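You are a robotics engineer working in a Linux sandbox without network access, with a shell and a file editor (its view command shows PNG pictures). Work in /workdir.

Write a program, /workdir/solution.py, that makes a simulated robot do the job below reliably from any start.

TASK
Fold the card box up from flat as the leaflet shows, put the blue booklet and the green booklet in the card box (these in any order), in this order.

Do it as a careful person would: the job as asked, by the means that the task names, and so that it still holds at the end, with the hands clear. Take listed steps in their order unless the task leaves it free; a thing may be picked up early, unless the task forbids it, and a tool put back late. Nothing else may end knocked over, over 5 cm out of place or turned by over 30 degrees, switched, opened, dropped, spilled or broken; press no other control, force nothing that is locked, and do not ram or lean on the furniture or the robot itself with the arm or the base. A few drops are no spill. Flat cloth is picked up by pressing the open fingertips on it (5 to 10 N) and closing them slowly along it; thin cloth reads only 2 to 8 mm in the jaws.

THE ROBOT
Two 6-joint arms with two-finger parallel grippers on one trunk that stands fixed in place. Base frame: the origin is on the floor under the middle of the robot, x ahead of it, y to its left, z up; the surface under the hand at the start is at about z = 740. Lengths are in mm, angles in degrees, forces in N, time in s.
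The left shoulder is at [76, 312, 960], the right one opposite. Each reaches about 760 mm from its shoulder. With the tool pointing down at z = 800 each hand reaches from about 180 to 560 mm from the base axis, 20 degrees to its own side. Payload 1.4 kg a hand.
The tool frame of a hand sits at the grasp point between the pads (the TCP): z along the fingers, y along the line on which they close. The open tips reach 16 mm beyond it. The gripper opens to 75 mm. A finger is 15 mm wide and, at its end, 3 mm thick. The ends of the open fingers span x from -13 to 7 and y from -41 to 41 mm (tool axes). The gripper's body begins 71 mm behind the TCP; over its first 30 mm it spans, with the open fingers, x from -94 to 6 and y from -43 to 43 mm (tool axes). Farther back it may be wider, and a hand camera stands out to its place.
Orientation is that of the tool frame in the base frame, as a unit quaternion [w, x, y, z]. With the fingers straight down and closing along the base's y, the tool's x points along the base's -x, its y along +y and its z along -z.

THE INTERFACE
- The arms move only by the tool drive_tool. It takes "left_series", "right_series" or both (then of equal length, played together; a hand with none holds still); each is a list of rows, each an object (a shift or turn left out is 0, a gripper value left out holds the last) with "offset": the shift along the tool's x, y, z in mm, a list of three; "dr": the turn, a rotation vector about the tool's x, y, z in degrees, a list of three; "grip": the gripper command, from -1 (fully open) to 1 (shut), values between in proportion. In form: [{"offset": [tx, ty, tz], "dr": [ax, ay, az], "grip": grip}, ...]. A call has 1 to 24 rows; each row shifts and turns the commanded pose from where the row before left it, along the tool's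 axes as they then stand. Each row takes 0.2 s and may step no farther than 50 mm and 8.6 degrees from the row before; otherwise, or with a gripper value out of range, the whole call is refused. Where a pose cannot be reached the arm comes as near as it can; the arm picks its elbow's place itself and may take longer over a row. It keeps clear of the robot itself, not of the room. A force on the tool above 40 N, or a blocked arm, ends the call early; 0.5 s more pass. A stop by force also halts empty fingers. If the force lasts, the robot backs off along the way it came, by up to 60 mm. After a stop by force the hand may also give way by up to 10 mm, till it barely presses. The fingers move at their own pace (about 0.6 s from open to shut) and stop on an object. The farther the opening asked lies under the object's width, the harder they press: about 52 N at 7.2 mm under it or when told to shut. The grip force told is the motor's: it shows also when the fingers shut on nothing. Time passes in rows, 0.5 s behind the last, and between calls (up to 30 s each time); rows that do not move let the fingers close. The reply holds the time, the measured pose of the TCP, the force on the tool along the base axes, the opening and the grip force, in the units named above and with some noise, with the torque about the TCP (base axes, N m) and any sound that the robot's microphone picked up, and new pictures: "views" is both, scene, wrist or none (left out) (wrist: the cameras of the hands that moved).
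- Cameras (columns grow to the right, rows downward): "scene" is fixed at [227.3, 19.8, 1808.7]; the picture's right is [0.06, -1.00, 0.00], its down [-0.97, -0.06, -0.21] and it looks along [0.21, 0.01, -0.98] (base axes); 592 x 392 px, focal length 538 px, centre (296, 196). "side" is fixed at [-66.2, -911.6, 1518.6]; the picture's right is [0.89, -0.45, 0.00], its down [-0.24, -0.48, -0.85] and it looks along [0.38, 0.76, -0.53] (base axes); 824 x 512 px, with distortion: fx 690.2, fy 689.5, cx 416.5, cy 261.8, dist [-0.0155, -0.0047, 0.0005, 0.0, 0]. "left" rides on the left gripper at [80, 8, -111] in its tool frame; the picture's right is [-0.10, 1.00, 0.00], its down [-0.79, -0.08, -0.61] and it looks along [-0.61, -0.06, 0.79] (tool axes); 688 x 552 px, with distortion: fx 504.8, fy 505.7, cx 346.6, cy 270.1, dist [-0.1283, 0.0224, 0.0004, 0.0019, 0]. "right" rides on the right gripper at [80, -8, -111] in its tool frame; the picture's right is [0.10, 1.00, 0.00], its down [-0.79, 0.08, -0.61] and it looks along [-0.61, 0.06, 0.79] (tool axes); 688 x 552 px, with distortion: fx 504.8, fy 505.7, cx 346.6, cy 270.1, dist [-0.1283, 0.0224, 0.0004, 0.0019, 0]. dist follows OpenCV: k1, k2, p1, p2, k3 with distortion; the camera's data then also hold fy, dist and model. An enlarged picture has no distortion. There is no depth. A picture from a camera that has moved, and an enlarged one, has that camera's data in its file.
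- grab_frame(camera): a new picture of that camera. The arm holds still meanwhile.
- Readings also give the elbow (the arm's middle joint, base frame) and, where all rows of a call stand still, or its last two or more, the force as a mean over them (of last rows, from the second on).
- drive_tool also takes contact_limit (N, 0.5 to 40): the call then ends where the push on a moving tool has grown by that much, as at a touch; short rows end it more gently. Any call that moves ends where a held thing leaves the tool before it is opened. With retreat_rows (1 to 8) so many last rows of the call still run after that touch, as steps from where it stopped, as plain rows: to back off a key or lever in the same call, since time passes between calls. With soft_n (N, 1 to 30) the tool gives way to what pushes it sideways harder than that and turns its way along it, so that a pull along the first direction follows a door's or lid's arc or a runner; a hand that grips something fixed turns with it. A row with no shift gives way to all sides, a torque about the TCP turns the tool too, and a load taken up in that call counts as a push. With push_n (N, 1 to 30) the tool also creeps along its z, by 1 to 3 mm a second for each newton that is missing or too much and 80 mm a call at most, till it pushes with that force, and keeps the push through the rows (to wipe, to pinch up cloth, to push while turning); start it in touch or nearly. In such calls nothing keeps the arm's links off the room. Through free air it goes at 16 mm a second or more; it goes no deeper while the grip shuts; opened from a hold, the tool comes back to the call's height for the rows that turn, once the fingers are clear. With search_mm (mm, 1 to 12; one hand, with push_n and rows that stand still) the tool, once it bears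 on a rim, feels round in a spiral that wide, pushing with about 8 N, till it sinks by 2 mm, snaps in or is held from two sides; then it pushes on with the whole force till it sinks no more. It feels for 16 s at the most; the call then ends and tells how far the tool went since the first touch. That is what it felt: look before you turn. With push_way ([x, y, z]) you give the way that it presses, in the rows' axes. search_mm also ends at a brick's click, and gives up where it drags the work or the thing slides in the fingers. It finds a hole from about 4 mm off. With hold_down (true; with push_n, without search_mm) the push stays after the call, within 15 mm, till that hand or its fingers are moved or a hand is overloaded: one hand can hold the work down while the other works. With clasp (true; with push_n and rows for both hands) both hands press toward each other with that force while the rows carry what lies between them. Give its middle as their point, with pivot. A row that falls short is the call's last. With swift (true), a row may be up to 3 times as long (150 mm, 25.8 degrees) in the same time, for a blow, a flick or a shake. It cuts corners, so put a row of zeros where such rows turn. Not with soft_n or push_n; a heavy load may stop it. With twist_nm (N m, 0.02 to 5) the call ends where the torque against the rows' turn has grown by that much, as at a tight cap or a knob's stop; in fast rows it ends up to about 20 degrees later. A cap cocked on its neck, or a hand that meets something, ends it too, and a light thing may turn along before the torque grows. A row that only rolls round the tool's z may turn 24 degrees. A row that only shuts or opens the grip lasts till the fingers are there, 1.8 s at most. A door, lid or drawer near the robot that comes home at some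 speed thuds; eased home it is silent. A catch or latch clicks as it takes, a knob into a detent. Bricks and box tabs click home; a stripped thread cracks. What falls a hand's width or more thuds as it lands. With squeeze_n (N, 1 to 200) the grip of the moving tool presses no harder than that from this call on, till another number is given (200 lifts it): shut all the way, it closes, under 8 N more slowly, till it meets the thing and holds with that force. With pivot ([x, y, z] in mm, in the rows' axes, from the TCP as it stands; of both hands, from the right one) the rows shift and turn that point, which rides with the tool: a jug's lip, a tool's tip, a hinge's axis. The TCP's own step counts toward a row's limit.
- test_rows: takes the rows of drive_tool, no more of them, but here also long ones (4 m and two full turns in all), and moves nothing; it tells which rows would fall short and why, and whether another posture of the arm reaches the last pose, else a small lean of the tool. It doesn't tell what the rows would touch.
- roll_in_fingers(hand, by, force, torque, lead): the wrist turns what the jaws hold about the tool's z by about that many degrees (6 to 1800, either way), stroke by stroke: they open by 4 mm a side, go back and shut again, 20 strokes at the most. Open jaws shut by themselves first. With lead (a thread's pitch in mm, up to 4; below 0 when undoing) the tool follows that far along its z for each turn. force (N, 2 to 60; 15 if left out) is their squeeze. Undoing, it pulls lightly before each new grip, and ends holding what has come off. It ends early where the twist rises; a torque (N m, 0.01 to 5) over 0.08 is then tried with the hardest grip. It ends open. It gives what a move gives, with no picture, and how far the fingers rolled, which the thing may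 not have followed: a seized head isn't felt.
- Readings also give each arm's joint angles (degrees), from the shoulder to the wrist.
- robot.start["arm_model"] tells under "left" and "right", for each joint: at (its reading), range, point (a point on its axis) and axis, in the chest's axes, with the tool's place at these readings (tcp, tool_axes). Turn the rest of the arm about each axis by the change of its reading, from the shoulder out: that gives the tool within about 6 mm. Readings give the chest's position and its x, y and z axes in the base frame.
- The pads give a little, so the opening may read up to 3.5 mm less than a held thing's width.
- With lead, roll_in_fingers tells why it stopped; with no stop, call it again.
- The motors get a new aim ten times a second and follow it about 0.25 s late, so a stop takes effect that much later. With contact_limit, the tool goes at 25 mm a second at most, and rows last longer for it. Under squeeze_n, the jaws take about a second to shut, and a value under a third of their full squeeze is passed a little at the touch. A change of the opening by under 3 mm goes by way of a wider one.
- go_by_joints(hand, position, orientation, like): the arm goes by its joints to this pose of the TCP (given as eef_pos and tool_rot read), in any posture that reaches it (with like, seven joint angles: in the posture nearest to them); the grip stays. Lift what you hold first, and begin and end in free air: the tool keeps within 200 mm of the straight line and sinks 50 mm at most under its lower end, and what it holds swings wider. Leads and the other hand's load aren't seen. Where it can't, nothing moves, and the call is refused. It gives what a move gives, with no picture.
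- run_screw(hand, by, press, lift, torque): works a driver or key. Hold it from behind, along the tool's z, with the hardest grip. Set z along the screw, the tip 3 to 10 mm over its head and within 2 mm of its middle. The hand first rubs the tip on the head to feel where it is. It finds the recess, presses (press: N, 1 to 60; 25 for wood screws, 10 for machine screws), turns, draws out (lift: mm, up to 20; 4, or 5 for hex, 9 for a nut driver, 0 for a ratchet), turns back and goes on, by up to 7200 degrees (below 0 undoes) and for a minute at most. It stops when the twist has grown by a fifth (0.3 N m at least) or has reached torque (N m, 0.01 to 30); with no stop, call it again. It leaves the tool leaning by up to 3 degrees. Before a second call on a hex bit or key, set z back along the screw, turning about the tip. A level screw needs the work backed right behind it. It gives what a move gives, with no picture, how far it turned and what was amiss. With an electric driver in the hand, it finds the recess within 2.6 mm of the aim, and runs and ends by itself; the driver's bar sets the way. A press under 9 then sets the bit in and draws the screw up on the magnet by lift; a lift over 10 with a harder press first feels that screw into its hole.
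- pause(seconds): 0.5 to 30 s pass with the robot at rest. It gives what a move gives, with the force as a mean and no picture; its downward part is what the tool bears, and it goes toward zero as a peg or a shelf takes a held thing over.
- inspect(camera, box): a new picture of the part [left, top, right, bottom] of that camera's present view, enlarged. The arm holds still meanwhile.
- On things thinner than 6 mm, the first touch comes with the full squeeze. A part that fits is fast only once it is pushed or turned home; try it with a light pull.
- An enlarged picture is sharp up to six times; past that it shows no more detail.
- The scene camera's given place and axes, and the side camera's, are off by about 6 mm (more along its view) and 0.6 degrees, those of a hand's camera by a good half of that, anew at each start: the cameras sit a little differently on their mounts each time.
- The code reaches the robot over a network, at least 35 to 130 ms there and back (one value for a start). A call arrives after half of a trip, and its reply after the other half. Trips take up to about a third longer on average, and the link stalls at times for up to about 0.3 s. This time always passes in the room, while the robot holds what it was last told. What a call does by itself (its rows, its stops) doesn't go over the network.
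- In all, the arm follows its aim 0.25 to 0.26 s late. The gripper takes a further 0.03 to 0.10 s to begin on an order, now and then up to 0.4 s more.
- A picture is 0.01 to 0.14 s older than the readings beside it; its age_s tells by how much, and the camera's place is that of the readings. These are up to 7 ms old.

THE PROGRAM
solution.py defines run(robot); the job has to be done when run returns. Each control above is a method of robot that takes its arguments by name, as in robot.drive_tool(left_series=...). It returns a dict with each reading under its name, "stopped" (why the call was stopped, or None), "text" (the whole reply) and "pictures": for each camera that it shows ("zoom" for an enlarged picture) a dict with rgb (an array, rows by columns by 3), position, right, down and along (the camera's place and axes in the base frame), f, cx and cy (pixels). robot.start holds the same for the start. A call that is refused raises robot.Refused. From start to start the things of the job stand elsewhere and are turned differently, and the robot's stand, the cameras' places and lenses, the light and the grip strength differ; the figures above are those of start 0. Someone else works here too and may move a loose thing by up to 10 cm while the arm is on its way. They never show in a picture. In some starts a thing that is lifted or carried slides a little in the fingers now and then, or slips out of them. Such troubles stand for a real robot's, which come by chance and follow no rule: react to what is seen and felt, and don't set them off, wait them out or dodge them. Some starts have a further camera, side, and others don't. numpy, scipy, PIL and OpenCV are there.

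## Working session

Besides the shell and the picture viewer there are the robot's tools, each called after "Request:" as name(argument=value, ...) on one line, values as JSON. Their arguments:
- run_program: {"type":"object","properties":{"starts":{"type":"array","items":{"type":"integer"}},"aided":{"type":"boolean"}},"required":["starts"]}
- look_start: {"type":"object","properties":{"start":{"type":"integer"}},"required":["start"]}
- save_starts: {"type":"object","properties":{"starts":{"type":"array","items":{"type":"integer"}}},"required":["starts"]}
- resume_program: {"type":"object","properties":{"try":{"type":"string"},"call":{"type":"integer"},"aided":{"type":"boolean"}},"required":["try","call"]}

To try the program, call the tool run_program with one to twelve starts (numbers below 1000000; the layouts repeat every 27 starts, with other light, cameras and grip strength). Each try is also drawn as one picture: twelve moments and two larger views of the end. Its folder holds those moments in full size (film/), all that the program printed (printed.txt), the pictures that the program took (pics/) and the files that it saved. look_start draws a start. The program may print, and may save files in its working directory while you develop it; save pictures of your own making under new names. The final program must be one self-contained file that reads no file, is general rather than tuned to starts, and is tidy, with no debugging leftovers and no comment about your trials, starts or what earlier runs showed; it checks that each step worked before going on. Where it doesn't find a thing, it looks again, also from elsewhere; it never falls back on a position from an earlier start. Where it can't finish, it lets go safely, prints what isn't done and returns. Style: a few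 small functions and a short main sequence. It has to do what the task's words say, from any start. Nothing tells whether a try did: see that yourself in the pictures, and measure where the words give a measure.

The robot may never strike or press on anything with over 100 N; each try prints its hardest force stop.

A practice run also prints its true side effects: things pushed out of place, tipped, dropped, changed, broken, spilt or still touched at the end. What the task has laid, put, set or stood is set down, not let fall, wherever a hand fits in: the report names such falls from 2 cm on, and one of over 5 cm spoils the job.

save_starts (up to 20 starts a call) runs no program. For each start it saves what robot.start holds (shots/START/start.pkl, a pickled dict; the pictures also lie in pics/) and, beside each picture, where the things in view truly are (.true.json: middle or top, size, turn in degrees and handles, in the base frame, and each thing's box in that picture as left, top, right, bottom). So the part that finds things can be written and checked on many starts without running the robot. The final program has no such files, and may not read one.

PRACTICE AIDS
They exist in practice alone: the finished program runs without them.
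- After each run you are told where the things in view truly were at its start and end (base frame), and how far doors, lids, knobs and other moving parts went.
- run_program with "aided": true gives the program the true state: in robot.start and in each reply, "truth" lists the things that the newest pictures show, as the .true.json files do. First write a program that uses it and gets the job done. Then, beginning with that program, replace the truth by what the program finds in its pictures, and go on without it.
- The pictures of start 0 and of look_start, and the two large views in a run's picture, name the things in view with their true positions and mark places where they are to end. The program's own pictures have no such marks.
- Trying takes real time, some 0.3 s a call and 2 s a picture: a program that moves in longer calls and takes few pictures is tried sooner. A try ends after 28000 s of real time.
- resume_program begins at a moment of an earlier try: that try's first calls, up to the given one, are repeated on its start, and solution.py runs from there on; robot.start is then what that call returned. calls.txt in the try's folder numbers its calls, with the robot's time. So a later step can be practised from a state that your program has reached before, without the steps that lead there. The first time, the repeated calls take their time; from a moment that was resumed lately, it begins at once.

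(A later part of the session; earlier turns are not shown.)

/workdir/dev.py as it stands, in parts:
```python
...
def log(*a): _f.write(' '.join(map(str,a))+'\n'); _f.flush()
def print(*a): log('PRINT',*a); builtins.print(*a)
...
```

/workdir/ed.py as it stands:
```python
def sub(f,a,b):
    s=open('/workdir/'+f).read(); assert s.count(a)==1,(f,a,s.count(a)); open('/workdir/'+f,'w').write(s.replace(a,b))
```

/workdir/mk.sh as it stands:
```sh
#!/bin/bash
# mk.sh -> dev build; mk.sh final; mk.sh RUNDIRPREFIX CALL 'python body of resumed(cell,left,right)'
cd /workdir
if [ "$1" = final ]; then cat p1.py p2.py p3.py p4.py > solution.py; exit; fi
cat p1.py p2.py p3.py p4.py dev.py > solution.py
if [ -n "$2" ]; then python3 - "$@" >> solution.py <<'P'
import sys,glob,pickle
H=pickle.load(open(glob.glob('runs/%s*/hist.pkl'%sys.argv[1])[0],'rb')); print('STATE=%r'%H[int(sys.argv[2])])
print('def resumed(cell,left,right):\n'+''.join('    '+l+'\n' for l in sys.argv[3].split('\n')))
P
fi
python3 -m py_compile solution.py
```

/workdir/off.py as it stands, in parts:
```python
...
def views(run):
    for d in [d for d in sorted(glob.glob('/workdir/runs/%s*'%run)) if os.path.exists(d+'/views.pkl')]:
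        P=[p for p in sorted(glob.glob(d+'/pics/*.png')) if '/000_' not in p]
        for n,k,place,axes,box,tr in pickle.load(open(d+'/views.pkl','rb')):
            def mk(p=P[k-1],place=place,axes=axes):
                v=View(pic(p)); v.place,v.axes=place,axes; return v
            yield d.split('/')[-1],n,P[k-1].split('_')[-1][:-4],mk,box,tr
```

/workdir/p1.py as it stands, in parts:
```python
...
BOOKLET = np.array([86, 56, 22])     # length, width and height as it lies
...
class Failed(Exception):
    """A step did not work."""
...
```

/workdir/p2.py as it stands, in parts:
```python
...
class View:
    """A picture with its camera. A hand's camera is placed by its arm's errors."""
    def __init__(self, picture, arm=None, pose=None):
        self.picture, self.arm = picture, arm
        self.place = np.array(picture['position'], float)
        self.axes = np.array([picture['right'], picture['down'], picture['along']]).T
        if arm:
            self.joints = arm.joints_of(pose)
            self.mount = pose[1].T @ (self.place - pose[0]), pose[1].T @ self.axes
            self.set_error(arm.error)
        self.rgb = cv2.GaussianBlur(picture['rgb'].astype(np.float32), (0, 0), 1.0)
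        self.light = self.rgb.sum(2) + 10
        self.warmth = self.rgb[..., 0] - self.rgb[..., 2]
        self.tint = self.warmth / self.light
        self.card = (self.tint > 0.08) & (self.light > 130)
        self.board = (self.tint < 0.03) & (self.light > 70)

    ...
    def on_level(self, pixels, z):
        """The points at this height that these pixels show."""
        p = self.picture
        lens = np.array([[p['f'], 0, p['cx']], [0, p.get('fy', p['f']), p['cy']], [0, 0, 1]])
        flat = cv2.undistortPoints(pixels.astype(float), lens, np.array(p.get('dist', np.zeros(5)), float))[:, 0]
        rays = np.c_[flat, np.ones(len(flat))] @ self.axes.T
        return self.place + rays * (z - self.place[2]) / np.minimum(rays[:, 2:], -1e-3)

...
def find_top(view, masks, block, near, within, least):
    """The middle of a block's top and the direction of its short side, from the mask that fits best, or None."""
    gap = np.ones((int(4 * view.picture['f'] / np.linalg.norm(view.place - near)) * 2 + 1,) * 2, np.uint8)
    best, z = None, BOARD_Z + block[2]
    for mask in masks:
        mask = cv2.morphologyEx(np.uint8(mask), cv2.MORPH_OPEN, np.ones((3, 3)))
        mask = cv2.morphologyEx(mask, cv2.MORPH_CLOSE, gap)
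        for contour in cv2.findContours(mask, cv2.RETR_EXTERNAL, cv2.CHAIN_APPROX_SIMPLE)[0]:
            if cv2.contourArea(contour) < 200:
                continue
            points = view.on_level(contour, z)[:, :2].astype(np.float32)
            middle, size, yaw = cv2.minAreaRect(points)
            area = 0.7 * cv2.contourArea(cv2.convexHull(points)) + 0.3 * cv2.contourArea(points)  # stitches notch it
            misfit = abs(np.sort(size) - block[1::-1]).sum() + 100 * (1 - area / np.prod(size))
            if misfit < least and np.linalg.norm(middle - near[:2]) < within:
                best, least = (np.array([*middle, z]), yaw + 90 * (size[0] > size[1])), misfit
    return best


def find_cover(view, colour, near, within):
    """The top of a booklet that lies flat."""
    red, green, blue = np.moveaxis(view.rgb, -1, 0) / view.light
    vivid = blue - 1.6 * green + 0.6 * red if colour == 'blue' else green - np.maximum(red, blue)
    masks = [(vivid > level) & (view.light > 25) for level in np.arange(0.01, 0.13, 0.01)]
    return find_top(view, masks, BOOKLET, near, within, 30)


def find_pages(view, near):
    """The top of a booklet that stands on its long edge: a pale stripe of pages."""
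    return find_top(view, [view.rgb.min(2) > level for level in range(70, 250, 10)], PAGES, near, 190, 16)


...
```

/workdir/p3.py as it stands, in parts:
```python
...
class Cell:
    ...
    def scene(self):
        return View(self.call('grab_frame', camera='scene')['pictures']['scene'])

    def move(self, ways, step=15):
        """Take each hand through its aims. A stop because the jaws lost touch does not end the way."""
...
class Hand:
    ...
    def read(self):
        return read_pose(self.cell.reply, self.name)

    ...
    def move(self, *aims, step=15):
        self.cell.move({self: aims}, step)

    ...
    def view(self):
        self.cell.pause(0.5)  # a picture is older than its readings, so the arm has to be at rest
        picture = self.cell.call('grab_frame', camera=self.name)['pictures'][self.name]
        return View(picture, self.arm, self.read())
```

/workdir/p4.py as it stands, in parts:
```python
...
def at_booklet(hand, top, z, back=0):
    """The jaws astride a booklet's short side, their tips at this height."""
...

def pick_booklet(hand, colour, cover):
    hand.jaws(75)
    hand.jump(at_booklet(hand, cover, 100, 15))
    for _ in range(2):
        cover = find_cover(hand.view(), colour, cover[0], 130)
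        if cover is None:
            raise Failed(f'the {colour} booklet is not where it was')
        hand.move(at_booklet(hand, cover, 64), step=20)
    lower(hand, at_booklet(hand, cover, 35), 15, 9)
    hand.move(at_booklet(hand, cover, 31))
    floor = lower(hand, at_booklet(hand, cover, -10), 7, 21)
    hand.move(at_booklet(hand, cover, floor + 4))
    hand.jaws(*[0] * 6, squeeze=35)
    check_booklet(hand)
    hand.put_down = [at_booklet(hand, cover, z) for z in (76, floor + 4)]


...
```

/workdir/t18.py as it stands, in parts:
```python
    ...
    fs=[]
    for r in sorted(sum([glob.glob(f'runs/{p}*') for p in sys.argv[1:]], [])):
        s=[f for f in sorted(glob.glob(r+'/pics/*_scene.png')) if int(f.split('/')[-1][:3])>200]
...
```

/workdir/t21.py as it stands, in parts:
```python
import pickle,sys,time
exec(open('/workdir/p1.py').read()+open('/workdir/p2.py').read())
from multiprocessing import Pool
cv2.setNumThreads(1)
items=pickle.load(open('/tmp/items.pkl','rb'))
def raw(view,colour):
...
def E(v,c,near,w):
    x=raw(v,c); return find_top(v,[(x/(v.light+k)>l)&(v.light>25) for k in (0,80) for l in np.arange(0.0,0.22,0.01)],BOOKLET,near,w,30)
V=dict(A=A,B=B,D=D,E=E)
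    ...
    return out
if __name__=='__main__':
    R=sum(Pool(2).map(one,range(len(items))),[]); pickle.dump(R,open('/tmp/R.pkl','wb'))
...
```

```bash
cd /workdir && cat > t22.py <<'E'
import pickle,sys,glob,json
src=open('/workdir/p2.py').read().replace("yaw + 90 * (size[0] > size[1])), misfit","yaw + 90 * (size[0] > size[1]), misfit), misfit")
exec(open('/workdir/p1.py').read()+src)
exec(open('/workdir/t21.py').read().split("items=pickle.load(open('/tmp/items.pkl','rb'))")[1].split('def one')[0].replace(',30)',',60)'))
from multiprocessing import Pool
cv2.setNumThreads(1)
def load(f):
    c=json.load(open(f[:-3]+'json')); c['rgb']=cv2.imread(f)[:,:,::-1].copy(); return c
def cast(pic,rng):
    x=(pic['rgb']/255.)**rng.uniform(0.8,1.3); m=x.mean(2,keepdims=True); x=m+(x-m)*rng.uniform(0.75,1.3); x=x*rng.uniform(0.92,1.08,3)*rng.uniform(0.8,1.15)
    return {**pic,'rgb':np.uint8(np.clip(x*255,0,255))}
def one(f):
    p=load(f); v=View(p); near=v.on_level(np.array([[[340,150.]]]),774)[0]; rng=np.random.default_rng(len(f)+int(p['position'][0]*10))
    col=min(('blue','green'),key=lambda c:(E(v,c,near,130) or (0,0,99))[2])
    return [(f[5:],col,k>0,{n:(g(w,col,near,130) or (0,0,99))[2] for n,g in V.items()}) for k,w in enumerate([v]+[View(cast(p,rng)) for _ in range(3)])]
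if __name__=='__main__':
    fs=[]
    for r in sorted(sum([glob.glob(f'runs/{p}*') for p in ('069','075','078','088','099')], [])):
        if '8114' in r: continue
        P=sorted(glob.glob(r+'/pics/*.png')); W=[f for i,f in enumerate(P) if 'scene' not in f and 'side' not in f and int(f.split('/')[-1][:3])>235 and ('scene' in P[i-1] and 'scene' in P[i-2] or i>2 and 'scene' in P[i-2] and 'scene' in P[i-3])]
        fs+=W
    R=sum(Pool(2).map(one,fs),[])
    for col in('blue','green'):
      for c in (False,True):
        for n in V:
            x=np.array([r[3][n] for r in R if r[1:3]==(col,c)]); print(col,c,n,len(x),'miss',(x>30).sum(),np.percentile(x,[50,90,97,100]).round(1))
    for r in R:
        if not r[2] and max(r[3].values())>22: print(r[0],r[1],{k:round(v) for k,v in r[3].items()})
E
time timeout 560 python3 t22.py
```

```text
blue False A 69 miss 8 [13.8 33.3 34.8 99. ]
blue False B 69 miss 2 [13.8 19.1 29.4 99. ]
blue False D 69 miss 2 [11.9 16.3 25.9 99. ]
blue False E 69 miss 2 [11.8 16.2 24.5 99. ]
blue True A 207 miss 27 [14.1 32.7 99.  99. ]
blue True B 207 miss 8 [13.6 19.9 31.1 99. ]
blue True D 207 miss 6 [11.5 16.4 26.2 99. ]
blue True E 207 miss 6 [11.  15.8 26.  99. ]
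green False A 51 miss 0 [ 8.4 15.6 19.  20.2]
green False B 51 miss 0 [ 8.4 15.6 19.  20.2]
green False D 51 miss 0 [ 7.6 13.7 17.6 20.4]
green False E 51 miss 0 [ 7.6 13.6 17.4 20.2]
green True A 153 miss 0 [ 8.5 15.6 20.1 26.3]
green True B 153 miss 0 [ 8.5 15.5 19.3 21. ]
green True D 153 miss 0 [ 8.  13.8 18.1 20.3]
green True E 153 miss 0 [ 7.9 13.7 18.  20.2]
069_start123/pics/288_right.png blue {'A': 99, 'B': 99, 'D': 99, 'E': 99}
075_start2026/pics/256_left.png blue {'A': 33, 'B': 33, 'D': 33, 'E': 33}
078_start8108/pics/250_left.png blue {'A': 29, 'B': 29, 'D': 25, 'E': 23}
078_start8108/pics/253_left.png blue {'A': 28, 'B': 28, 'D': 26, 'E': 25}
099_start8119/pics/253_left.png blue {'A': 35, 'B': 20, 'D': 12, 'E': 12}
099_start8119/pics/261_left.png blue {'A': 36, 'B': 19, 'D': 12, 'E': 12}
099_start8119/pics/269_left.png blue {'A': 35, 'B': 19, 'D': 12, 'E': 12}
099_start8119/pics/277_left.png blue {'A': 34, 'B': 21, 'D': 12, 'E': 12}
099_start8119/pics/285_left.png blue {'A': 34, 'B': 17, 'D': 12, 'E': 12}
099_start8119/pics/293_left.png blue {'A': 35, 'B': 18, 'D': 12, 'E': 12}
real	0m29.960s
user	0m52.580s
sys	0m5.721s
```

```bash
cd /workdir && cat > t23.py <<'E'
import sys,cv2,numpy as np
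rows=[]
for f in sys.argv[1:]:
    im=cv2.imread('runs/'+f+'.png'); x=cv2.GaussianBlur(im.astype(np.float32),(0,0),1); b,g,r=np.moveaxis(x,-1,0); v=(b-1.6*g+0.6*r)/(x.sum(2)+70)
    a=cv2.resize(im,(400,320)); c=cv2.resize(cv2.cvtColor(np.uint8(np.clip(v*1200+20,0,255)),cv2.COLOR_GRAY2BGR),(400,320)); cv2.putText(a,f[-30:],(4,14),0,0.45,(0,0,255)); rows.append(np.vstack([a,c]))
cv2.imwrite('view/a.png',np.hstack(rows))
E
python3 t23.py 069_start123/pics/288_right 075_start2026/pics/256_left 078_start8108/pics/250_left 078_start8108/pics/253_left; ls runs/075_start2026/pics | grep png | tail -16 | tr '\n' ' '
```

```text
249_scene.png 253_left.png 256_left.png 260_scene.png 261_scene.png 262_scene.png 266_left.png 269_left.png 283_scene.png 284_scene.png 285_scene.png 286_scene.png 290_right.png 293_right.png 307_scene.png 308_scene.png 
```

View /workdir/view/a.png

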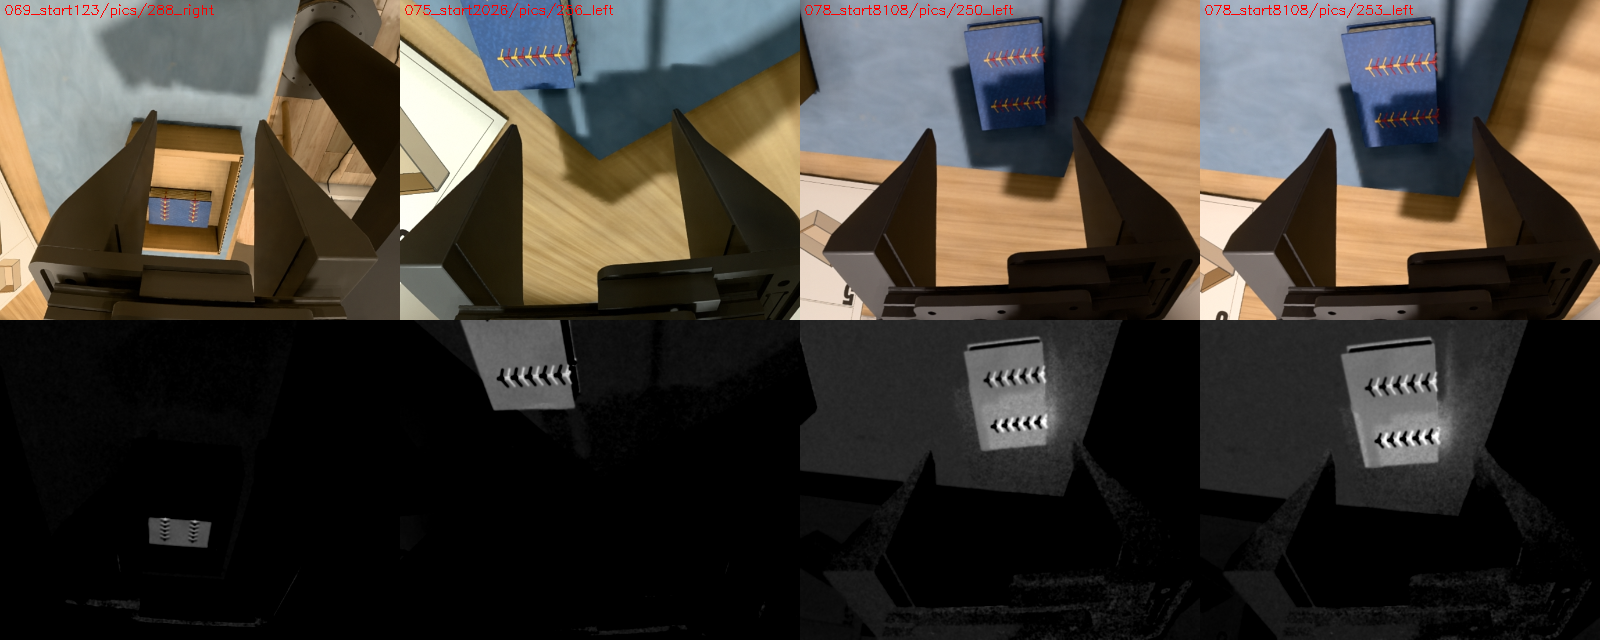

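```bash
cd /workdir && cat > t24.py <<'E'
import pickle,sys,glob,json,time
exec(open('/workdir/p1.py').read()+open('/workdir/p2.py').read())
from multiprocessing import Pool
cv2.setNumThreads(1)
def raw(view,colour):
    red, green, blue = np.moveaxis(view.rgb, -1, 0)
    return blue - 1.6 * green + 0.6 * red if colour == 'blue' else green - np.maximum(red, blue)
def cands(view, colour, near, within):
    x=raw(view,colour); g=int(4 * view.picture['f'] / np.linalg.norm(view.place - near)) * 2 + 1; out=[]
    for k in (0,60,200):
      for l in np.arange(0.01,0.25,0.01):
        m=cv2.morphologyEx(np.uint8((x/(view.light+k)>l)&(view.light>25)), cv2.MORPH_OPEN, np.ones((3, 3)))
        for gap in (1,g):
            mask=cv2.morphologyEx(m, cv2.MORPH_CLOSE, np.ones((gap,gap),np.uint8))
            for contour in cv2.findContours(mask, cv2.RETR_EXTERNAL, cv2.CHAIN_APPROX_SIMPLE)[0]:
                if cv2.contourArea(contour) < 200: continue
                points = view.on_level(contour, 774)[:, :2].astype(np.float32)
                middle, size, yaw = cv2.minAreaRect(points)
                area = 0.7 * cv2.contourArea(cv2.convexHull(points)) + 0.3 * cv2.contourArea(points)
                misfit = abs(np.sort(size) - BOOKLET[1::-1]).sum() + 100 * (1 - area / np.prod(size))
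                if misfit<60 and np.linalg.norm(middle - near[:2]) < within: out.append((misfit,k,round(l,2),gap>1,np.array(middle),yaw + 90 * (size[0] > size[1])))
    return out
def cast(pic,rng):
    x=(pic['rgb']/255.)**rng.uniform(0.8,1.3); m=x.mean(2,keepdims=True); x=m+(x-m)*rng.uniform(0.75,1.3); x=x*rng.uniform(0.92,1.08,3)*rng.uniform(0.8,1.15)
    return {**pic,'rgb':np.uint8(np.clip(x*255,0,255))}
items=pickle.load(open('/tmp/items.pkl','rb'))
for n in range(40):
    S=pickle.load(open('/workdir/shots/%d/start.pkl'%n,'rb')); p=S['pictures']['scene']; v=View(p); T=json.load(open(glob.glob('/workdir/shots/%d/pics/*scene.true.json'%n)[0]))
    T={t['name']:t for t in (T if isinstance(T,list) else T.get('things') or T.get('truth'))}
    for col in ('blue','green'):
        t=T.get(col+' booklet')
        if t: items.append(('shot%d'%n,'shot',p,v.place,v.axes,(col,np.array([420,20,752.]),520),np.array(t['centre'][:2]),t['yaw']))
for f in ['078_start8108/pics/250_left','078_start8108/pics/253_left','099_start8119/pics/253_left','099_start8119/pics/293_left']:
    c=json.load(open('runs/'+f+'.json')); c['rgb']=cv2.imread('runs/'+f+'.png')[:,:,::-1].copy(); v=View(c); near=v.on_level(np.array([[[340,130.]]]),774)[0]
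    items.append((f,'hard',c,v.place,v.axes,('blue',near,130),near[:2],0))
def one(i):
    name,cam,pic,place,axes,box,p,yaw=items[i]; rng=np.random.default_rng(i); out=[]
    for k in range(3):
        v=View(cast(pic,rng) if k else pic); v.place,v.axes=place,axes
        out.append((name,cam if cam in('scene','shot','hard') else 'wrist',box[0],k,p,yaw,cands(v,*box)))
    return out
pickle.dump(sum(Pool(2).map(one,range(len(items))),[]),open('/tmp/C.pkl','wb'))
E
time timeout 560 python3 t24.py; cat > t25.py <<'E'
import pickle,numpy as np
D=pickle.load(open('/tmp/C.pkl','rb'))
V=dict(old=lambda c:c[1]==0 and c[2]<.125 and c[3],k60=lambda c:c[1]==60 and c[3],k0_60=lambda c:c[1]<100 and c[3],k60both=lambda c:c[1]==60,k0_200both=lambda c:c[1]!=60,k60open=lambda c:c[1]==60 and not c[3])
for kind in ('shot','scene','wrist','hard'):
  for nm,f in V.items():
    good=[];bad=[];err=[];ye=[];wrong=0
    for name,cam,col,k,p,yaw,cs in D:
        if cam!=kind: continue
        cs=[c for c in cs if f(c)]; ok=[c for c in cs if np.linalg.norm(c[4]-p)<40]; no=[c[0] for c in cs if np.linalg.norm(c[4]-p)>=40]
        if no: bad.append(min(no))
        b=min(ok,key=lambda c:c[0]) if ok else (99,); good.append(b[0]); wrong+=bool(no) and min(no)<min(30,b[0])
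        if b[0]<30: err.append(np.linalg.norm(b[4]-p)); ye.append(abs((yaw-b[5]+90)%180-90))
    print(kind,nm,len(good),'miss',sum(g>=30 for g in good),'score',np.percentile(good,[50,90,98]).round(),'err',np.percentile(err,[50,80,100]).round(1),'yaw',np.percentile(ye,[50,90,100]).round(1),'false',np.sort(bad)[:4].round(),'wrong',wrong)
E
python3 t25.py
```

```text
shot old 240 miss 41 score [13. 99. 99.] err [10.8 17.1 28. ] yaw [0.8 2.5 5. ] false [30. 32. 34. 35.] wrong 0
shot k60 240 miss 41 score [13. 99. 99.] err [11.  16.9 27.9] yaw [0.8 2.4 5. ] false [24. 32. 33. 34.] wrong 0
shot k0_60 240 miss 41 score [12. 99. 99.] err [11.  17.2 28. ] yaw [0.8 2.4 5. ] false [24. 32. 32. 33.] wrong 0
shot k60both 240 miss 41 score [13. 99. 99.] err [11.  16.9 27.9] yaw [0.8 2.4 5. ] false [24. 30. 31. 32.] wrong 0
shot k0_200both 240 miss 41 score [12. 99. 99.] err [11.1 17.  28. ] yaw [0.8 2.4 5. ] false [20. 27. 27. 27.] wrong 0
shot k60open 240 miss 43 score [14. 99. 99.] err [11.  16.9 27.9] yaw [0.8 2.4 5. ] false [25. 30. 31. 32.] wrong 0
scene old 192 miss 3 score [ 8. 14. 22.] err [2.1 5.  9. ] yaw [0.5 1.7 4.5] false [33. 40. 40. 40.] wrong 0
scene k60 192 miss 4 score [ 8. 14. 23.] err [ 2.1  5.  10.5] yaw [0.5 1.6 4.4] false [33. 35. 40. 42.] wrong 0
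scene k0_60 192 miss 3 score [ 8. 13. 19.] err [2.1 5.  9. ] yaw [0.5 1.7 4.4] false [33. 33. 35. 40.] wrong 0
scene k60both 192 miss 4 score [ 8. 14. 23.] err [ 2.1  5.  10.5] yaw [0.5 1.6 4.4] false [33. 35. 36. 36.] wrong 0
scene k0_200both 192 miss 3 score [ 8. 13. 19.] err [2.1 5.  9. ] yaw [0.5 1.6 4.5] false [29. 31. 33. 37.] wrong 0
scene k60open 192 miss 4 score [ 9. 15. 24.] err [2.1 5.  9.1] yaw [0.5 1.6 4.4] false [34. 36. 36. 36.] wrong 0
wrist old 192 miss 0 score [ 8. 16. 20.] err [ 5.1  6.8 19.3] yaw [0.4 0.9 1.5] false [44.] wrong 0
wrist k60 192 miss 0 score [ 7. 10. 15.] err [ 5.   6.8 19.3] yaw [0.3 0.9 1.4] false [48.] wrong 0
wrist k0_60 192 miss 0 score [ 7. 10. 15.] err [ 5.   6.8 19.3] yaw [0.3 0.9 1.3] false [44. 48.] wrong 0
wrist k60both 192 miss 0 score [ 6.  9. 15.] err [ 4.4  5.6 19.3] yaw [0.3 0.9 1.4] false [48.] wrong 0
wrist k0_200both 192 miss 0 score [ 5.  8. 10.] err [ 4.4  5.6 19.4] yaw [0.4 1.  1.4] false [42. 44. 46.] wrong 0
wrist k60open 192 miss 0 score [ 7. 12. 19.] err [ 3.   5.1 19.3] yaw [0.4 1.1 1.7] false [] wrong 0
hard old 12 miss 8 score [34. 52. 89.] err [12.  12.9 14.2] yaw [75.2 75.4 75.5] false [] wrong 0
hard k60 12 miss 0 score [12. 25. 26.] err [ 8.5 11.6 12.8] yaw [50.9 75.  75.8] false [] wrong 0
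hard k0_60 12 miss 0 score [12. 25. 26.] err [ 8.5 11.6 12.8] yaw [50.9 75.  75.8] false [] wrong 0
hard k60both 12 miss 0 score [ 7. 21. 21.] err [ 8.5 13.3 13.8] yaw [50.7 74.9 74.9] false [30. 31. 31. 32.] wrong 0
hard k0_200both 12 miss 0 score [7. 8. 8.] err [ 8.5 13.3 14.2] yaw [50.8 75.2 75.5] false [28. 30. 31. 31.] wrong 0
hard k60open 12 miss 0 score [ 7. 21. 21.] err [ 8.5 13.8 13.9] yaw [50.7 74.9 74.9] false [30. 31. 31. 32.] wrong 0
real	0m16.579s
user	0m29.888s
sys	0m0.874s
```

```bash
cd /workdir && cat > t26.py <<'E'
import pickle,numpy as np
D=pickle.load(open('/tmp/C.pkl','rb'))
for name,cam,col,k,p,yaw,cs in D:
    cs=[c for c in cs if c[1]!=60]; ok=[c for c in cs if np.linalg.norm(c[4]-p)<40]; no=[c for c in cs if np.linalg.norm(c[4]-p)>=40]
    b=min(ok,key=lambda c:c[0]) if ok else (99,)
    if no:
        c=min(no,key=lambda c:c[0])
        if c[0]<31: print('false',name,cam,col,k,round(c[0]),c[1:4],c[4].round(),'true',p.round(),round(b[0]))
    if cam=='scene' and b[0]>17: print('weak',name,col,k,p.round(),round(b[0]),b[1:4])
for kk in (0,200):
    L=[min([c for c in cs if c[1]==kk and np.linalg.norm(c[4]-p)<40] or [(99,0,-1)],key=lambda c:c[0])[2] for name,cam,col,k,p,yaw,cs in D]
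    print(kk,np.unique(L,return_counts=True))
E
python3 t26.py
```

```text
weak 064_start6:184 blue 2 [390. 463.] 56 (0, np.float64(0.01), True)
weak 067_start3:206 blue 1 [423. 359.] 52 (0, np.float64(0.01), True)
weak 068_start14:208 blue 0 [467. 352.] 18 (200, np.float64(0.03), False)
weak 068_start14:208 blue 1 [467. 352.] 19 (200, np.float64(0.05), False)
weak 068_start14:208 blue 2 [467. 352.] 20 (200, np.float64(0.02), True)
false 068_start14:229 scene blue 0 31 (200, np.float64(0.01), False) [  93. -305.] true [395.  44.] 6
false 068_start9:205 scene blue 1 29 (0, np.float64(0.02), False) [520. -74.] true [418. 348.] 10
weak 068_start9:205 blue 2 [418. 348.] 48 (0, np.float64(0.01), True)
weak 068_start9:226 blue 1 [370.  33.] 18 (0, np.float64(0.01), True)
false shot0 shot blue 2 29 (200, np.float64(0.01), True) [ 441. -221.] true [439. 358.] 7
false shot7 shot blue 1 27 (0, np.float64(0.01), False) [ 149. -350.] true [364. 361.] 13
false shot14 shot blue 2 27 (200, np.float64(0.03), True) [ 559. -268.] true [483. 354.] 17
false shot19 shot blue 1 20 (200, np.float64(0.04), True) [255. 261.] true [438. 331.] 15
false shot25 shot blue 2 27 (200, np.float64(0.01), True) [ 182. -111.] true [329. 244.] 9
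false shot39 shot blue 1 30 (0, np.float64(0.05), True) [ 643. -344.] true [439. 364.] 5
false 099_start8119/pics/253_left hard blue 2 30 (0, np.float64(0.02), False) [328. 317.] true [441. 331.] 8
false 099_start8119/pics/293_left hard blue 0 28 (0, np.float64(0.02), False) [328. 319.] true [439. 334.] 7
0 (array([-1.  ,  0.01,  0.02,  0.03,  0.04,  0.05,  0.06,  0.07,  0.08,
        0.09,  0.1 ,  0.11,  0.12,  0.13,  0.14,  0.15,  0.16,  0.17,
        0.18,  0.19,  0.2 ,  0.21,  0.22,  0.24]), array([27, 76, 44, 58, 86, 63, 79, 44, 34, 25, 20, 19, 17,  6, 11,  3,  4,
        6,  4,  2,  1,  2,  4,  1]))
200 (array([-1.  ,  0.01,  0.02,  0.03,  0.04,  0.05,  0.06,  0.07,  0.08,
        0.09]), array([ 31, 112, 115, 144, 101,  66,  35,  22,   7,   3]))
```

```bash
cd /workdir && sed -i 's/np.arange(0.01,0.25,0.01)/np.arange(-0.03,0.25,0.01)/' t24.py && python3 t24.py && python3 - <<'E'
s=open('/workdir/t25.py').read()
a=s.index('V=dict'); b=s.index('for kind')
exec(s[:a]+"V=dict(closed=lambda c:c[1]!=60 and c[3],both=lambda c:c[1]!=60,pos_both=lambda c:c[1]!=60 and (c[3] or c[2]>0.015),k200=lambda c:c[1]==200 and c[3],k200both=lambda c:c[1]==200)\n"+s[b:])
E
```

```text
shot closed 240 miss 39 score [12. 50. 99.] err [11. 17. 28.] yaw [0.8 2.4 5. ] false [19. 20. 21. 23.] wrong 3
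shot both 240 miss 39 score [12. 46. 99.] err [11. 17. 28.] yaw [0.8 2.3 5. ] false [16. 19. 20. 21.] wrong 7
shot pos_both 240 miss 39 score [12. 50. 99.] err [11. 17. 28.] yaw [0.8 2.4 5. ] false [19. 20. 21. 23.] wrong 3
shot k200 240 miss 39 score [12. 51. 99.] err [10.9 16.9 28. ] yaw [0.8 2.3 5. ] false [20. 23. 24. 25.] wrong 0
shot k200both 240 miss 39 score [12. 50. 99.] err [10.9 16.9 28. ] yaw [0.8 2.3 5. ] false [20. 23. 24. 25.] wrong 2
scene closed 192 miss 0 score [ 8. 12. 15.] err [2.1 5.  9. ] yaw [0.5 1.6 4.5] false [26. 28. 28. 29.] wrong 0
scene both 192 miss 0 score [ 8. 12. 15.] err [2.1 5.  9. ] yaw [0.5 1.6 4.5] false [26. 26. 28. 28.] wrong 0
scene pos_both 192 miss 0 score [ 8. 12. 15.] err [2.1 5.  9. ] yaw [0.5 1.6 4.5] false [26. 28. 28. 29.] wrong 0
scene k200 192 miss 0 score [ 8. 13. 15.] err [2.  5.  9.6] yaw [0.5 1.6 4.5] false [26. 28. 29. 30.] wrong 0
scene k200both 192 miss 0 score [ 8. 13. 15.] err [2.  5.  9.6] yaw [0.5 1.6 4.5] false [26. 26. 28. 29.] wrong 0
wrist closed 192 miss 0 score [ 6.  9. 12.] err [ 4.9  6.8 19.4] yaw [0.3 0.9 1.3] false [44. 44. 45. 46.] wrong 0
wrist both 192 miss 0 score [ 5.  8. 10.] err [ 4.4  5.6 19.4] yaw [0.4 1.  1.4] false [42. 43. 44. 44.] wrong 0
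wrist pos_both 192 miss 0 score [ 5.  8. 10.] err [ 4.4  5.6 19.4] yaw [0.4 1.  1.4] false [42. 44. 44. 45.] wrong 0
wrist k200 192 miss 0 score [ 6. 10. 12.] err [ 5.   6.8 19.4] yaw [0.3 0.9 1.2] false [46. 50. 50. 56.] wrong 0
wrist k200both 192 miss 0 score [ 6.  8. 12.] err [ 4.4  5.6 19.4] yaw [0.4 0.9 1.4] false [42. 45. 45. 46.] wrong 0
hard closed 12 miss 0 score [12. 13. 14.] err [ 7.8 11.4 13.5] yaw [50.8 75.2 75.5] false [] wrong 0
hard both 12 miss 0 score [7. 8. 8.] err [ 8.5 13.3 14.2] yaw [50.8 75.2 75.5] false [27. 28. 29. 30.] wrong 0
hard pos_both 12 miss 0 score [7. 8. 8.] err [ 8.5 13.3 14.2] yaw [50.8 75.2 75.5] false [28. 30. 31. 31.] wrong 0
hard k200 12 miss 0 score [12. 13. 14.] err [ 7.8 11.4 13.5] yaw [50.8 75.2 75.5] false [] wrong 0
hard k200both 12 miss 0 score [7. 8. 8.] err [ 8.5 13.3 14.2] yaw [50.8 75.2 75.5] false [30. 31. 32. 33.] wrong 0
```

```bash
cd /workdir && python3 - <<'E'
from ed import sub
sub('p2.py','''    red, green, blue = np.moveaxis(view.rgb, -1, 0) / view.light
''','''    red, green, blue = np.moveaxis(view.rgb, -1, 0) / (view.light + 200)  # deep shadows count for less
''')
sub('p2.py','''    masks = [(vivid > level) & (view.light > 25) for level in np.arange(0.01, 0.13, 0.01)]
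''','''    masks = [(vivid > level) & (view.light > 25) for level in np.arange(-0.03, 0.12, 0.005)]
''')
sub('p4.py','''def pick_booklet(hand, colour, cover):
''','''def sight_cover(hand, colour, last):
    """Find the booklet with the hand's camera: from where the hand is, or else from farther off."""
    for elsewhere in (125, 45), (160, 10), None:
        cover = find_cover(hand.view(), colour, last[0], 130)
        if cover:
            return cover
        if elsewhere:
            hand.move(at_booklet(hand, last, *elsewhere), step=30)
    raise Failed(f'the {colour} booklet is not where it was')


def pick_booklet(hand, colour, cover):
''')
sub('p4.py','''        cover = find_cover(hand.view(), colour, cover[0], 130)
        if cover is None:
            raise Failed(f'the {colour} booklet is not where it was')
''','''        cover = sight_cover(hand, colour, cover)
''')
E
cat > t27.py <<'E'
import pickle,sys,glob,json
src=open('/workdir/p2.py').read().replace("yaw + 90 * (size[0] > size[1])), misfit","yaw + 90 * (size[0] > size[1]), misfit), misfit")
exec(open('/workdir/p1.py').read()+src)
from multiprocessing import Pool
cv2.setNumThreads(1)
def load(f):
    c=json.load(open(f[:-3]+'json')); c['rgb']=cv2.imread(f)[:,:,::-1].copy(); return c
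def cast(pic,rng):
    x=(pic['rgb']/255.)**rng.uniform(0.8,1.3); m=x.mean(2,keepdims=True); x=m+(x-m)*rng.uniform(0.75,1.3); x=x*rng.uniform(0.92,1.08,3)*rng.uniform(0.8,1.15)
    return {**pic,'rgb':np.uint8(np.clip(x*255,0,255))}
def one(f):
    p=load(f); rng=np.random.default_rng(int(f.split('/')[-1][:3])+int(p['position'][0]*10)); vs=[View(p)]+[View(cast(p,rng)) for _ in range(3)]; out=[]
    scene='scene' in f; near,w=(np.array([400,20,752.]),520) if scene else (vs[0].on_level(np.array([[[340,150.]]]),774)[0],130)
    R={c:[find_cover(v,c,near,w) for v in vs] for c in('blue','green')}
    for c in (R if scene else [min(R,key=lambda c:(R[c][0] or (0,0,99))[2])]):
        out+=[(f[5:],scene,c,k,r[2] if r else 99,np.linalg.norm(r[0]-R[c][0][0]) if r and R[c][0] else 0) for k,r in enumerate(R[c])]
    return out
fs=[]
for r in sorted(sum([glob.glob(f'runs/{p}*') for p in sys.argv[1:]], [])):
    if '8114' in r: continue
    P=sorted(glob.glob(r+'/pics/*.png')); late=lambda f:int(f.split('/')[-1][:3])>235
    fs+=[f for i,f in enumerate(P) if 'scene' not in f and late(f) and ('scene' in P[i-1] and 'scene' in P[i-2] or 'scene' in P[i-2] and 'scene' in P[i-3])]
    S=[f for f in P if 'scene' in f and late(f)]; fs+=[S[1],S[-1]]
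R=sum(Pool(2).map(one,fs),[])
for s in (True,False):
  for col in('blue','green'):
    x=np.array([r[4] for r in R if r[1:3]==(s,col)]); print('scene' if s else 'wrist',col,len(x),'miss',(x>30).sum(),np.percentile(x,[50,90,98]).round(1))
for r in R:
    if r[4]>22 or r[5]>10: print(r[0],r[2],r[3],round(r[4]),round(r[5]))
E
time python3 t27.py 069 075 078 088 099
```

```text
multiprocessing.pool.RemoteTraceback: 
"""
Traceback (most recent call last):
  File "/workdir/t27.py", line 12, in one
    p=load(f); rng=np.random.default_rng(int(f.split('/')[-1][:3])+int(p['position'][0]*10)); vs=[View(p)]+[View(cast(p,rng)) for _ in range(3)]; out=[]
                   ~~~~~~~~~~~~~~~~~~~~~^^^^^^^^^^^^^^^^^^^^^^^^^^^^^^^^^^^^^^^^^^^^^^^^^^^^
  File "numpy/random/_generator.pyx", line 5082, in numpy.random._generator.default_rng
  File "numpy/random/_pcg64.pyx", line 123, in numpy.random._pcg64.PCG64.__init__
  File "numpy/random/bit_generator.pyx", line 535, in numpy.random.bit_generator.BitGenerator.__init__
  File "numpy/random/bit_generator.pyx", line 315, in numpy.random.bit_generator.SeedSequence.__init__
  File "numpy/random/bit_generator.pyx", line 389, in numpy.random.bit_generator.SeedSequence.get_assembled_entropy
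  File "numpy/random/bit_generator.pyx", line 140, in numpy.random.bit_generator._coerce_to_uint32_array
  File "numpy/random/bit_generator.pyx", line 70, in numpy.random.bit_generator._int_to_uint32_array
ValueError: expected non-negative integer
"""

The above exception was the direct cause of the following exception:

Traceback (most recent call last):
  File "/workdir/t27.py", line 24, in <module>
    R=sum(Pool(2).map(one,fs),[])
          ~~~~~~~~~~~^^^^^^^^
ValueError: expected non-negative integer

real	0m19.988s
user	0m30.570s
sys	0m4.488s
```

```bash
cd /workdir && sed -i "s/+int(p\['position'\]\[0\]\*10))/+abs(int(p['position'][0]*10)))/" t27.py && time python3 t27.py 069 075 078 088 099
```

```text
scene blue 216 miss 0 [ 7.4 11.5 16.1]
scene green 216 miss 0 [ 9.5 17.3 21.8]
wrist blue 276 miss 9 [10.3 14.7 99. ]
wrist green 204 miss 0 [ 7.6 13.4 18. ]
069_start123/pics/288_right.png blue 0 99 0
069_start123/pics/288_right.png blue 1 99 0
069_start123/pics/288_right.png blue 2 99 0
069_start123/pics/288_right.png blue 3 99 0
069_start124/pics/239_scene.png green 1 22 1
069_start126/pics/276_scene.png green 0 25 0
069_start126/pics/276_scene.png green 1 25 0
069_start126/pics/276_scene.png green 3 23 2
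075_start2026/pics/256_left.png blue 0 99 0
075_start2026/pics/256_left.png blue 1 99 0
075_start2026/pics/256_left.png blue 2 99 0
075_start2026/pics/256_left.png blue 3 99 0
075_start4021/pics/241_scene.png green 1 16 250
078_start8108/pics/250_left.png blue 2 25 4
078_start8108/pics/253_left.png blue 1 24 4
099_start8119/pics/277_left.png blue 3 99 0
real	0m22.425s
user	0m38.046s
sys	0m6.082s
```

```bash
cd /workdir && python3 - <<'E'
from ed import sub
sub('p2.py',"blue - 1.6 * green + 0.6 * red if colour","blue - 1.6 * green + 0.6 * red + 0.03 if colour")
sub('p2.py',"np.arange(-0.03, 0.12, 0.005)","np.arange(0.005, 0.15, 0.005)")
E
cat > t28.py <<'E'
exec(open('t27.py').read().split('def one')[0])
f='runs/099_start8119/pics/277_left.png'; p=load(f); rng=np.random.default_rng(277+abs(int(p['position'][0]*10))); vs=[View(p)]+[View(cast(p,rng)) for _ in range(3)]
v=vs[3]; near=vs[0].on_level(np.array([[[340,150.]]]),774)[0]
r,g,b=np.moveaxis(v.rgb,-1,0)/(v.light+200); x=b-1.6*g+0.6*r+0.03
print(x[130,330],x[330,350],x[150,240],x[130,415],v.rgb[130,330],v.rgb[330,350])
cv2.imwrite('view/a.png',np.hstack([v.picture['rgb'][:,:,::-1],cv2.cvtColor(np.uint8(np.clip(x*1500,0,255)),cv2.COLOR_GRAY2BGR)]))
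E
python3 t28.py
```

```text
0.093031414 0.097599566 0.07462314 0.06203805 [ 7.27716  15.281649 37.08006 ] [119.56593 130.30405 180.00197]
```

View /workdir/view/a.png

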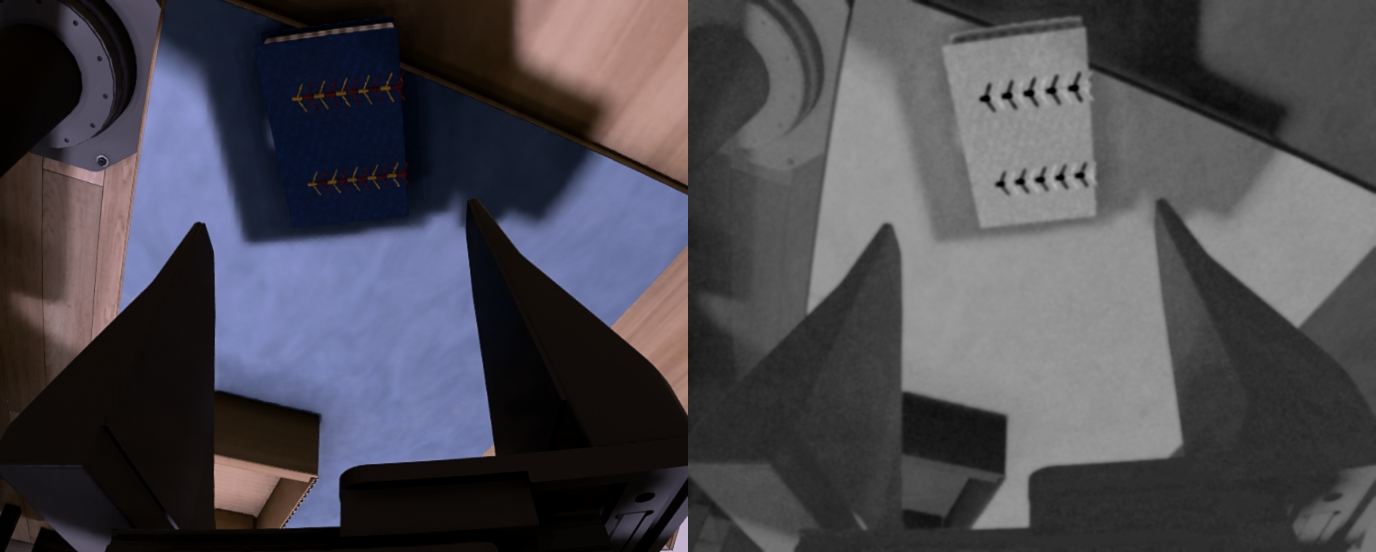

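```bash
cd /workdir && python3 - <<'E'
s=open('p2.py').read()
a=s.index('def find_cover'); b=s.index('def find_pages')
s=s[:a]+'''def find_cover(view, colour, near, within):
    """The top of a booklet that lies flat. Colour is judged against the light, and with shadows damped."""
    masks = []
    for damping, levels in (0, np.arange(0.04, 0.3, 0.01)), (200, np.arange(0.005, 0.15, 0.005)):
        red, green, blue = np.moveaxis(view.rgb, -1, 0) / (view.light + damping)
        vivid = blue - 1.6 * green + 0.6 * red + 0.03 if colour == 'blue' else green - np.maximum(red, blue)
        masks += [(vivid > level) & (view.light > 25) for level in levels]
    return find_top(view, masks, BOOKLET, near, within, 30)


'''+s[b:]
open('p2.py','w').write(s)
E
time python3 t27.py 069 075 078 088 099
```

```text
scene blue 216 miss 0 [ 7.2 11.4 16. ]
scene green 216 miss 0 [ 9.9 17.7 22.1]
wrist blue 276 miss 8 [10.3 14.7 99. ]
wrist green 204 miss 0 [ 7.2 13.4 18. ]
069_start123/pics/288_right.png blue 0 99 0
069_start123/pics/288_right.png blue 1 99 0
069_start123/pics/288_right.png blue 2 99 0
069_start123/pics/288_right.png blue 3 99 0
069_start124/pics/239_scene.png green 1 22 0
069_start126/pics/276_scene.png green 0 25 0
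069_start126/pics/276_scene.png green 1 25 0
069_start126/pics/276_scene.png green 3 23 1
075_start2026/pics/256_left.png blue 0 99 0
075_start2026/pics/256_left.png blue 1 99 0
075_start2026/pics/256_left.png blue 2 99 0
075_start2026/pics/256_left.png blue 3 99 0
078_start8108/pics/250_left.png blue 2 25 4
078_start8108/pics/253_left.png blue 1 24 4
099_start8115/pics/290_scene.png green 3 26 0
real	0m32.758s
user	0m56.144s
sys	0m8.076s
```

```bash
cd /workdir && ./mk.sh && cat >> solution.py <<'E'
_fc2=find_cover; _K=[0]
def find_cover(view,colour,near,within):
    f=_fc2(view,colour,near,within)
    if colour=='green' and within==130:
        _K[0]+=1
        if _K[0] in (1,3,4): log('HIDDEN'); return None
    return f
E
python3 -m py_compile solution.py
```

```text
(no output)
```

Request:
run_program(starts=[8119], aided=true)

```text
start 8119: the program ran to its end; ended at 391 s after 270 calls; force stops 0; side effects: none; picture: runs/100_start8119/film.png
truly, at the start (base frame, mm): card box middle [512.0, 23.0, 753.0], turned -90.0 degrees; blue booklet middle [438.0, 331.0, 763.0], turned -152.0 degrees; card box inside top [516.0, 23.0, 755.0], turned -90.0 degrees; green booklet middle [561.0, -334.0, 759.0], turned -96.0 degrees; card box left front ear middle [428.0, 140.0, 753.0], turned to 0.0 degrees (shut 90.0, open 0.0); card box front wall middle [426.0, 23.0, 753.0], turned to -0.0 degrees (shut 90.0, open 0.0); card box left outer wall middle [512.0, 140.0, 753.0], turned to 0.0 degrees (shut 90.0, open 0.0); card box left wall top middle [512.0, 168.0, 753.0], turned to 0.0 degrees (shut 90.0, open 0.0); card box left inner wall middle [512.0, 195.0, 753.0], turned to 0.0 degrees (shut 90.0, open 0.0); blue work board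 middle [502.0, 23.0, 746.0], turned -90.0 degrees; card box right front ear middle [428.0, -94.0, 753.0], turned to 0.0 degrees (shut 90.0, open 0.0); card box left back ear middle [596.0, 140.0, 753.0], turned to 0.0 degrees (shut 90.0, open 0.0); card box right outer wall middle [512.0, -95.0, 753.0], turned to 0.0 degrees (shut 90.0, open 0.0); card box back wall middle [598.0, 23.0, 753.0], turned to -0.0 degrees (shut 90.0, open 0.0); card box right wall top middle [512.0, -122.0, 753.0], turned to 0.0 degrees (shut 90.0, open 0.0); card box right inner wall middle [512.0, -149.0, 753.0], turned to 0.0 degrees (shut 90.0, open 0.0)
truly, at the end (base frame, mm): card box middle [442.0, 22.0, 753.0], turned -90.0 degrees; blue booklet middle [445.0, 62.0, 766.0], turned -90.0 degrees; card box inside top [446.0, 22.0, 755.0], turned -90.0 degrees; green booklet middle [446.0, -16.0, 766.0], turned -88.0 degrees; card box left front ear middle [408.0, 112.0, 776.0], turned to 89.5 degrees (shut 90.0, open 0.0); card box left wall top middle [443.0, 112.0, 802.0], turned to 80.5 degrees (shut 90.0, open 0.0); card box left outer wall middle [443.0, 115.0, 778.0], turned to 89.5 degrees (shut 90.0, open 0.0)
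truly, parts that move: card box left front ear turns from 90 (shut) to 0 (open) degrees: 0 at the start, 0 to 157.9 on the way, 89.5 at the end; card box front wall turns from 90 (shut) to 0 (open) degrees: -0 at the start, -0 to 93.5 on the way, 89.6 at the end; card box left outer wall turns from 90 (shut) to 0 (open) degrees: 0 at the start, -0.1 to 90.6 on the way, 89.5 at the end; card box left wall top turns from 90 (shut) to 0 (open) degrees: 0 at the start, 0 to 99.3 on the way, 80.5 at the end; card box left inner wall turns from 90 (shut) to 0 (open) degrees: 0 at the start, 0 to 109 on the way, 98.5 at the end; card box right front ear turns from 90 (shut) to 0 (open) degrees: 0 at the start, 0 to 156.8 on the way, 89.5 at the end; card box left back ear turns from 90 (shut) to 0 (open) degrees: 0 at the start, -27.4 to 159.5 on the way, 89.5 at the end; card box right outer wall turns from 90 (shut) to 0 (open) degrees: 0 at the start, 0 to 90.6 on the way, 89.5 at the end
```

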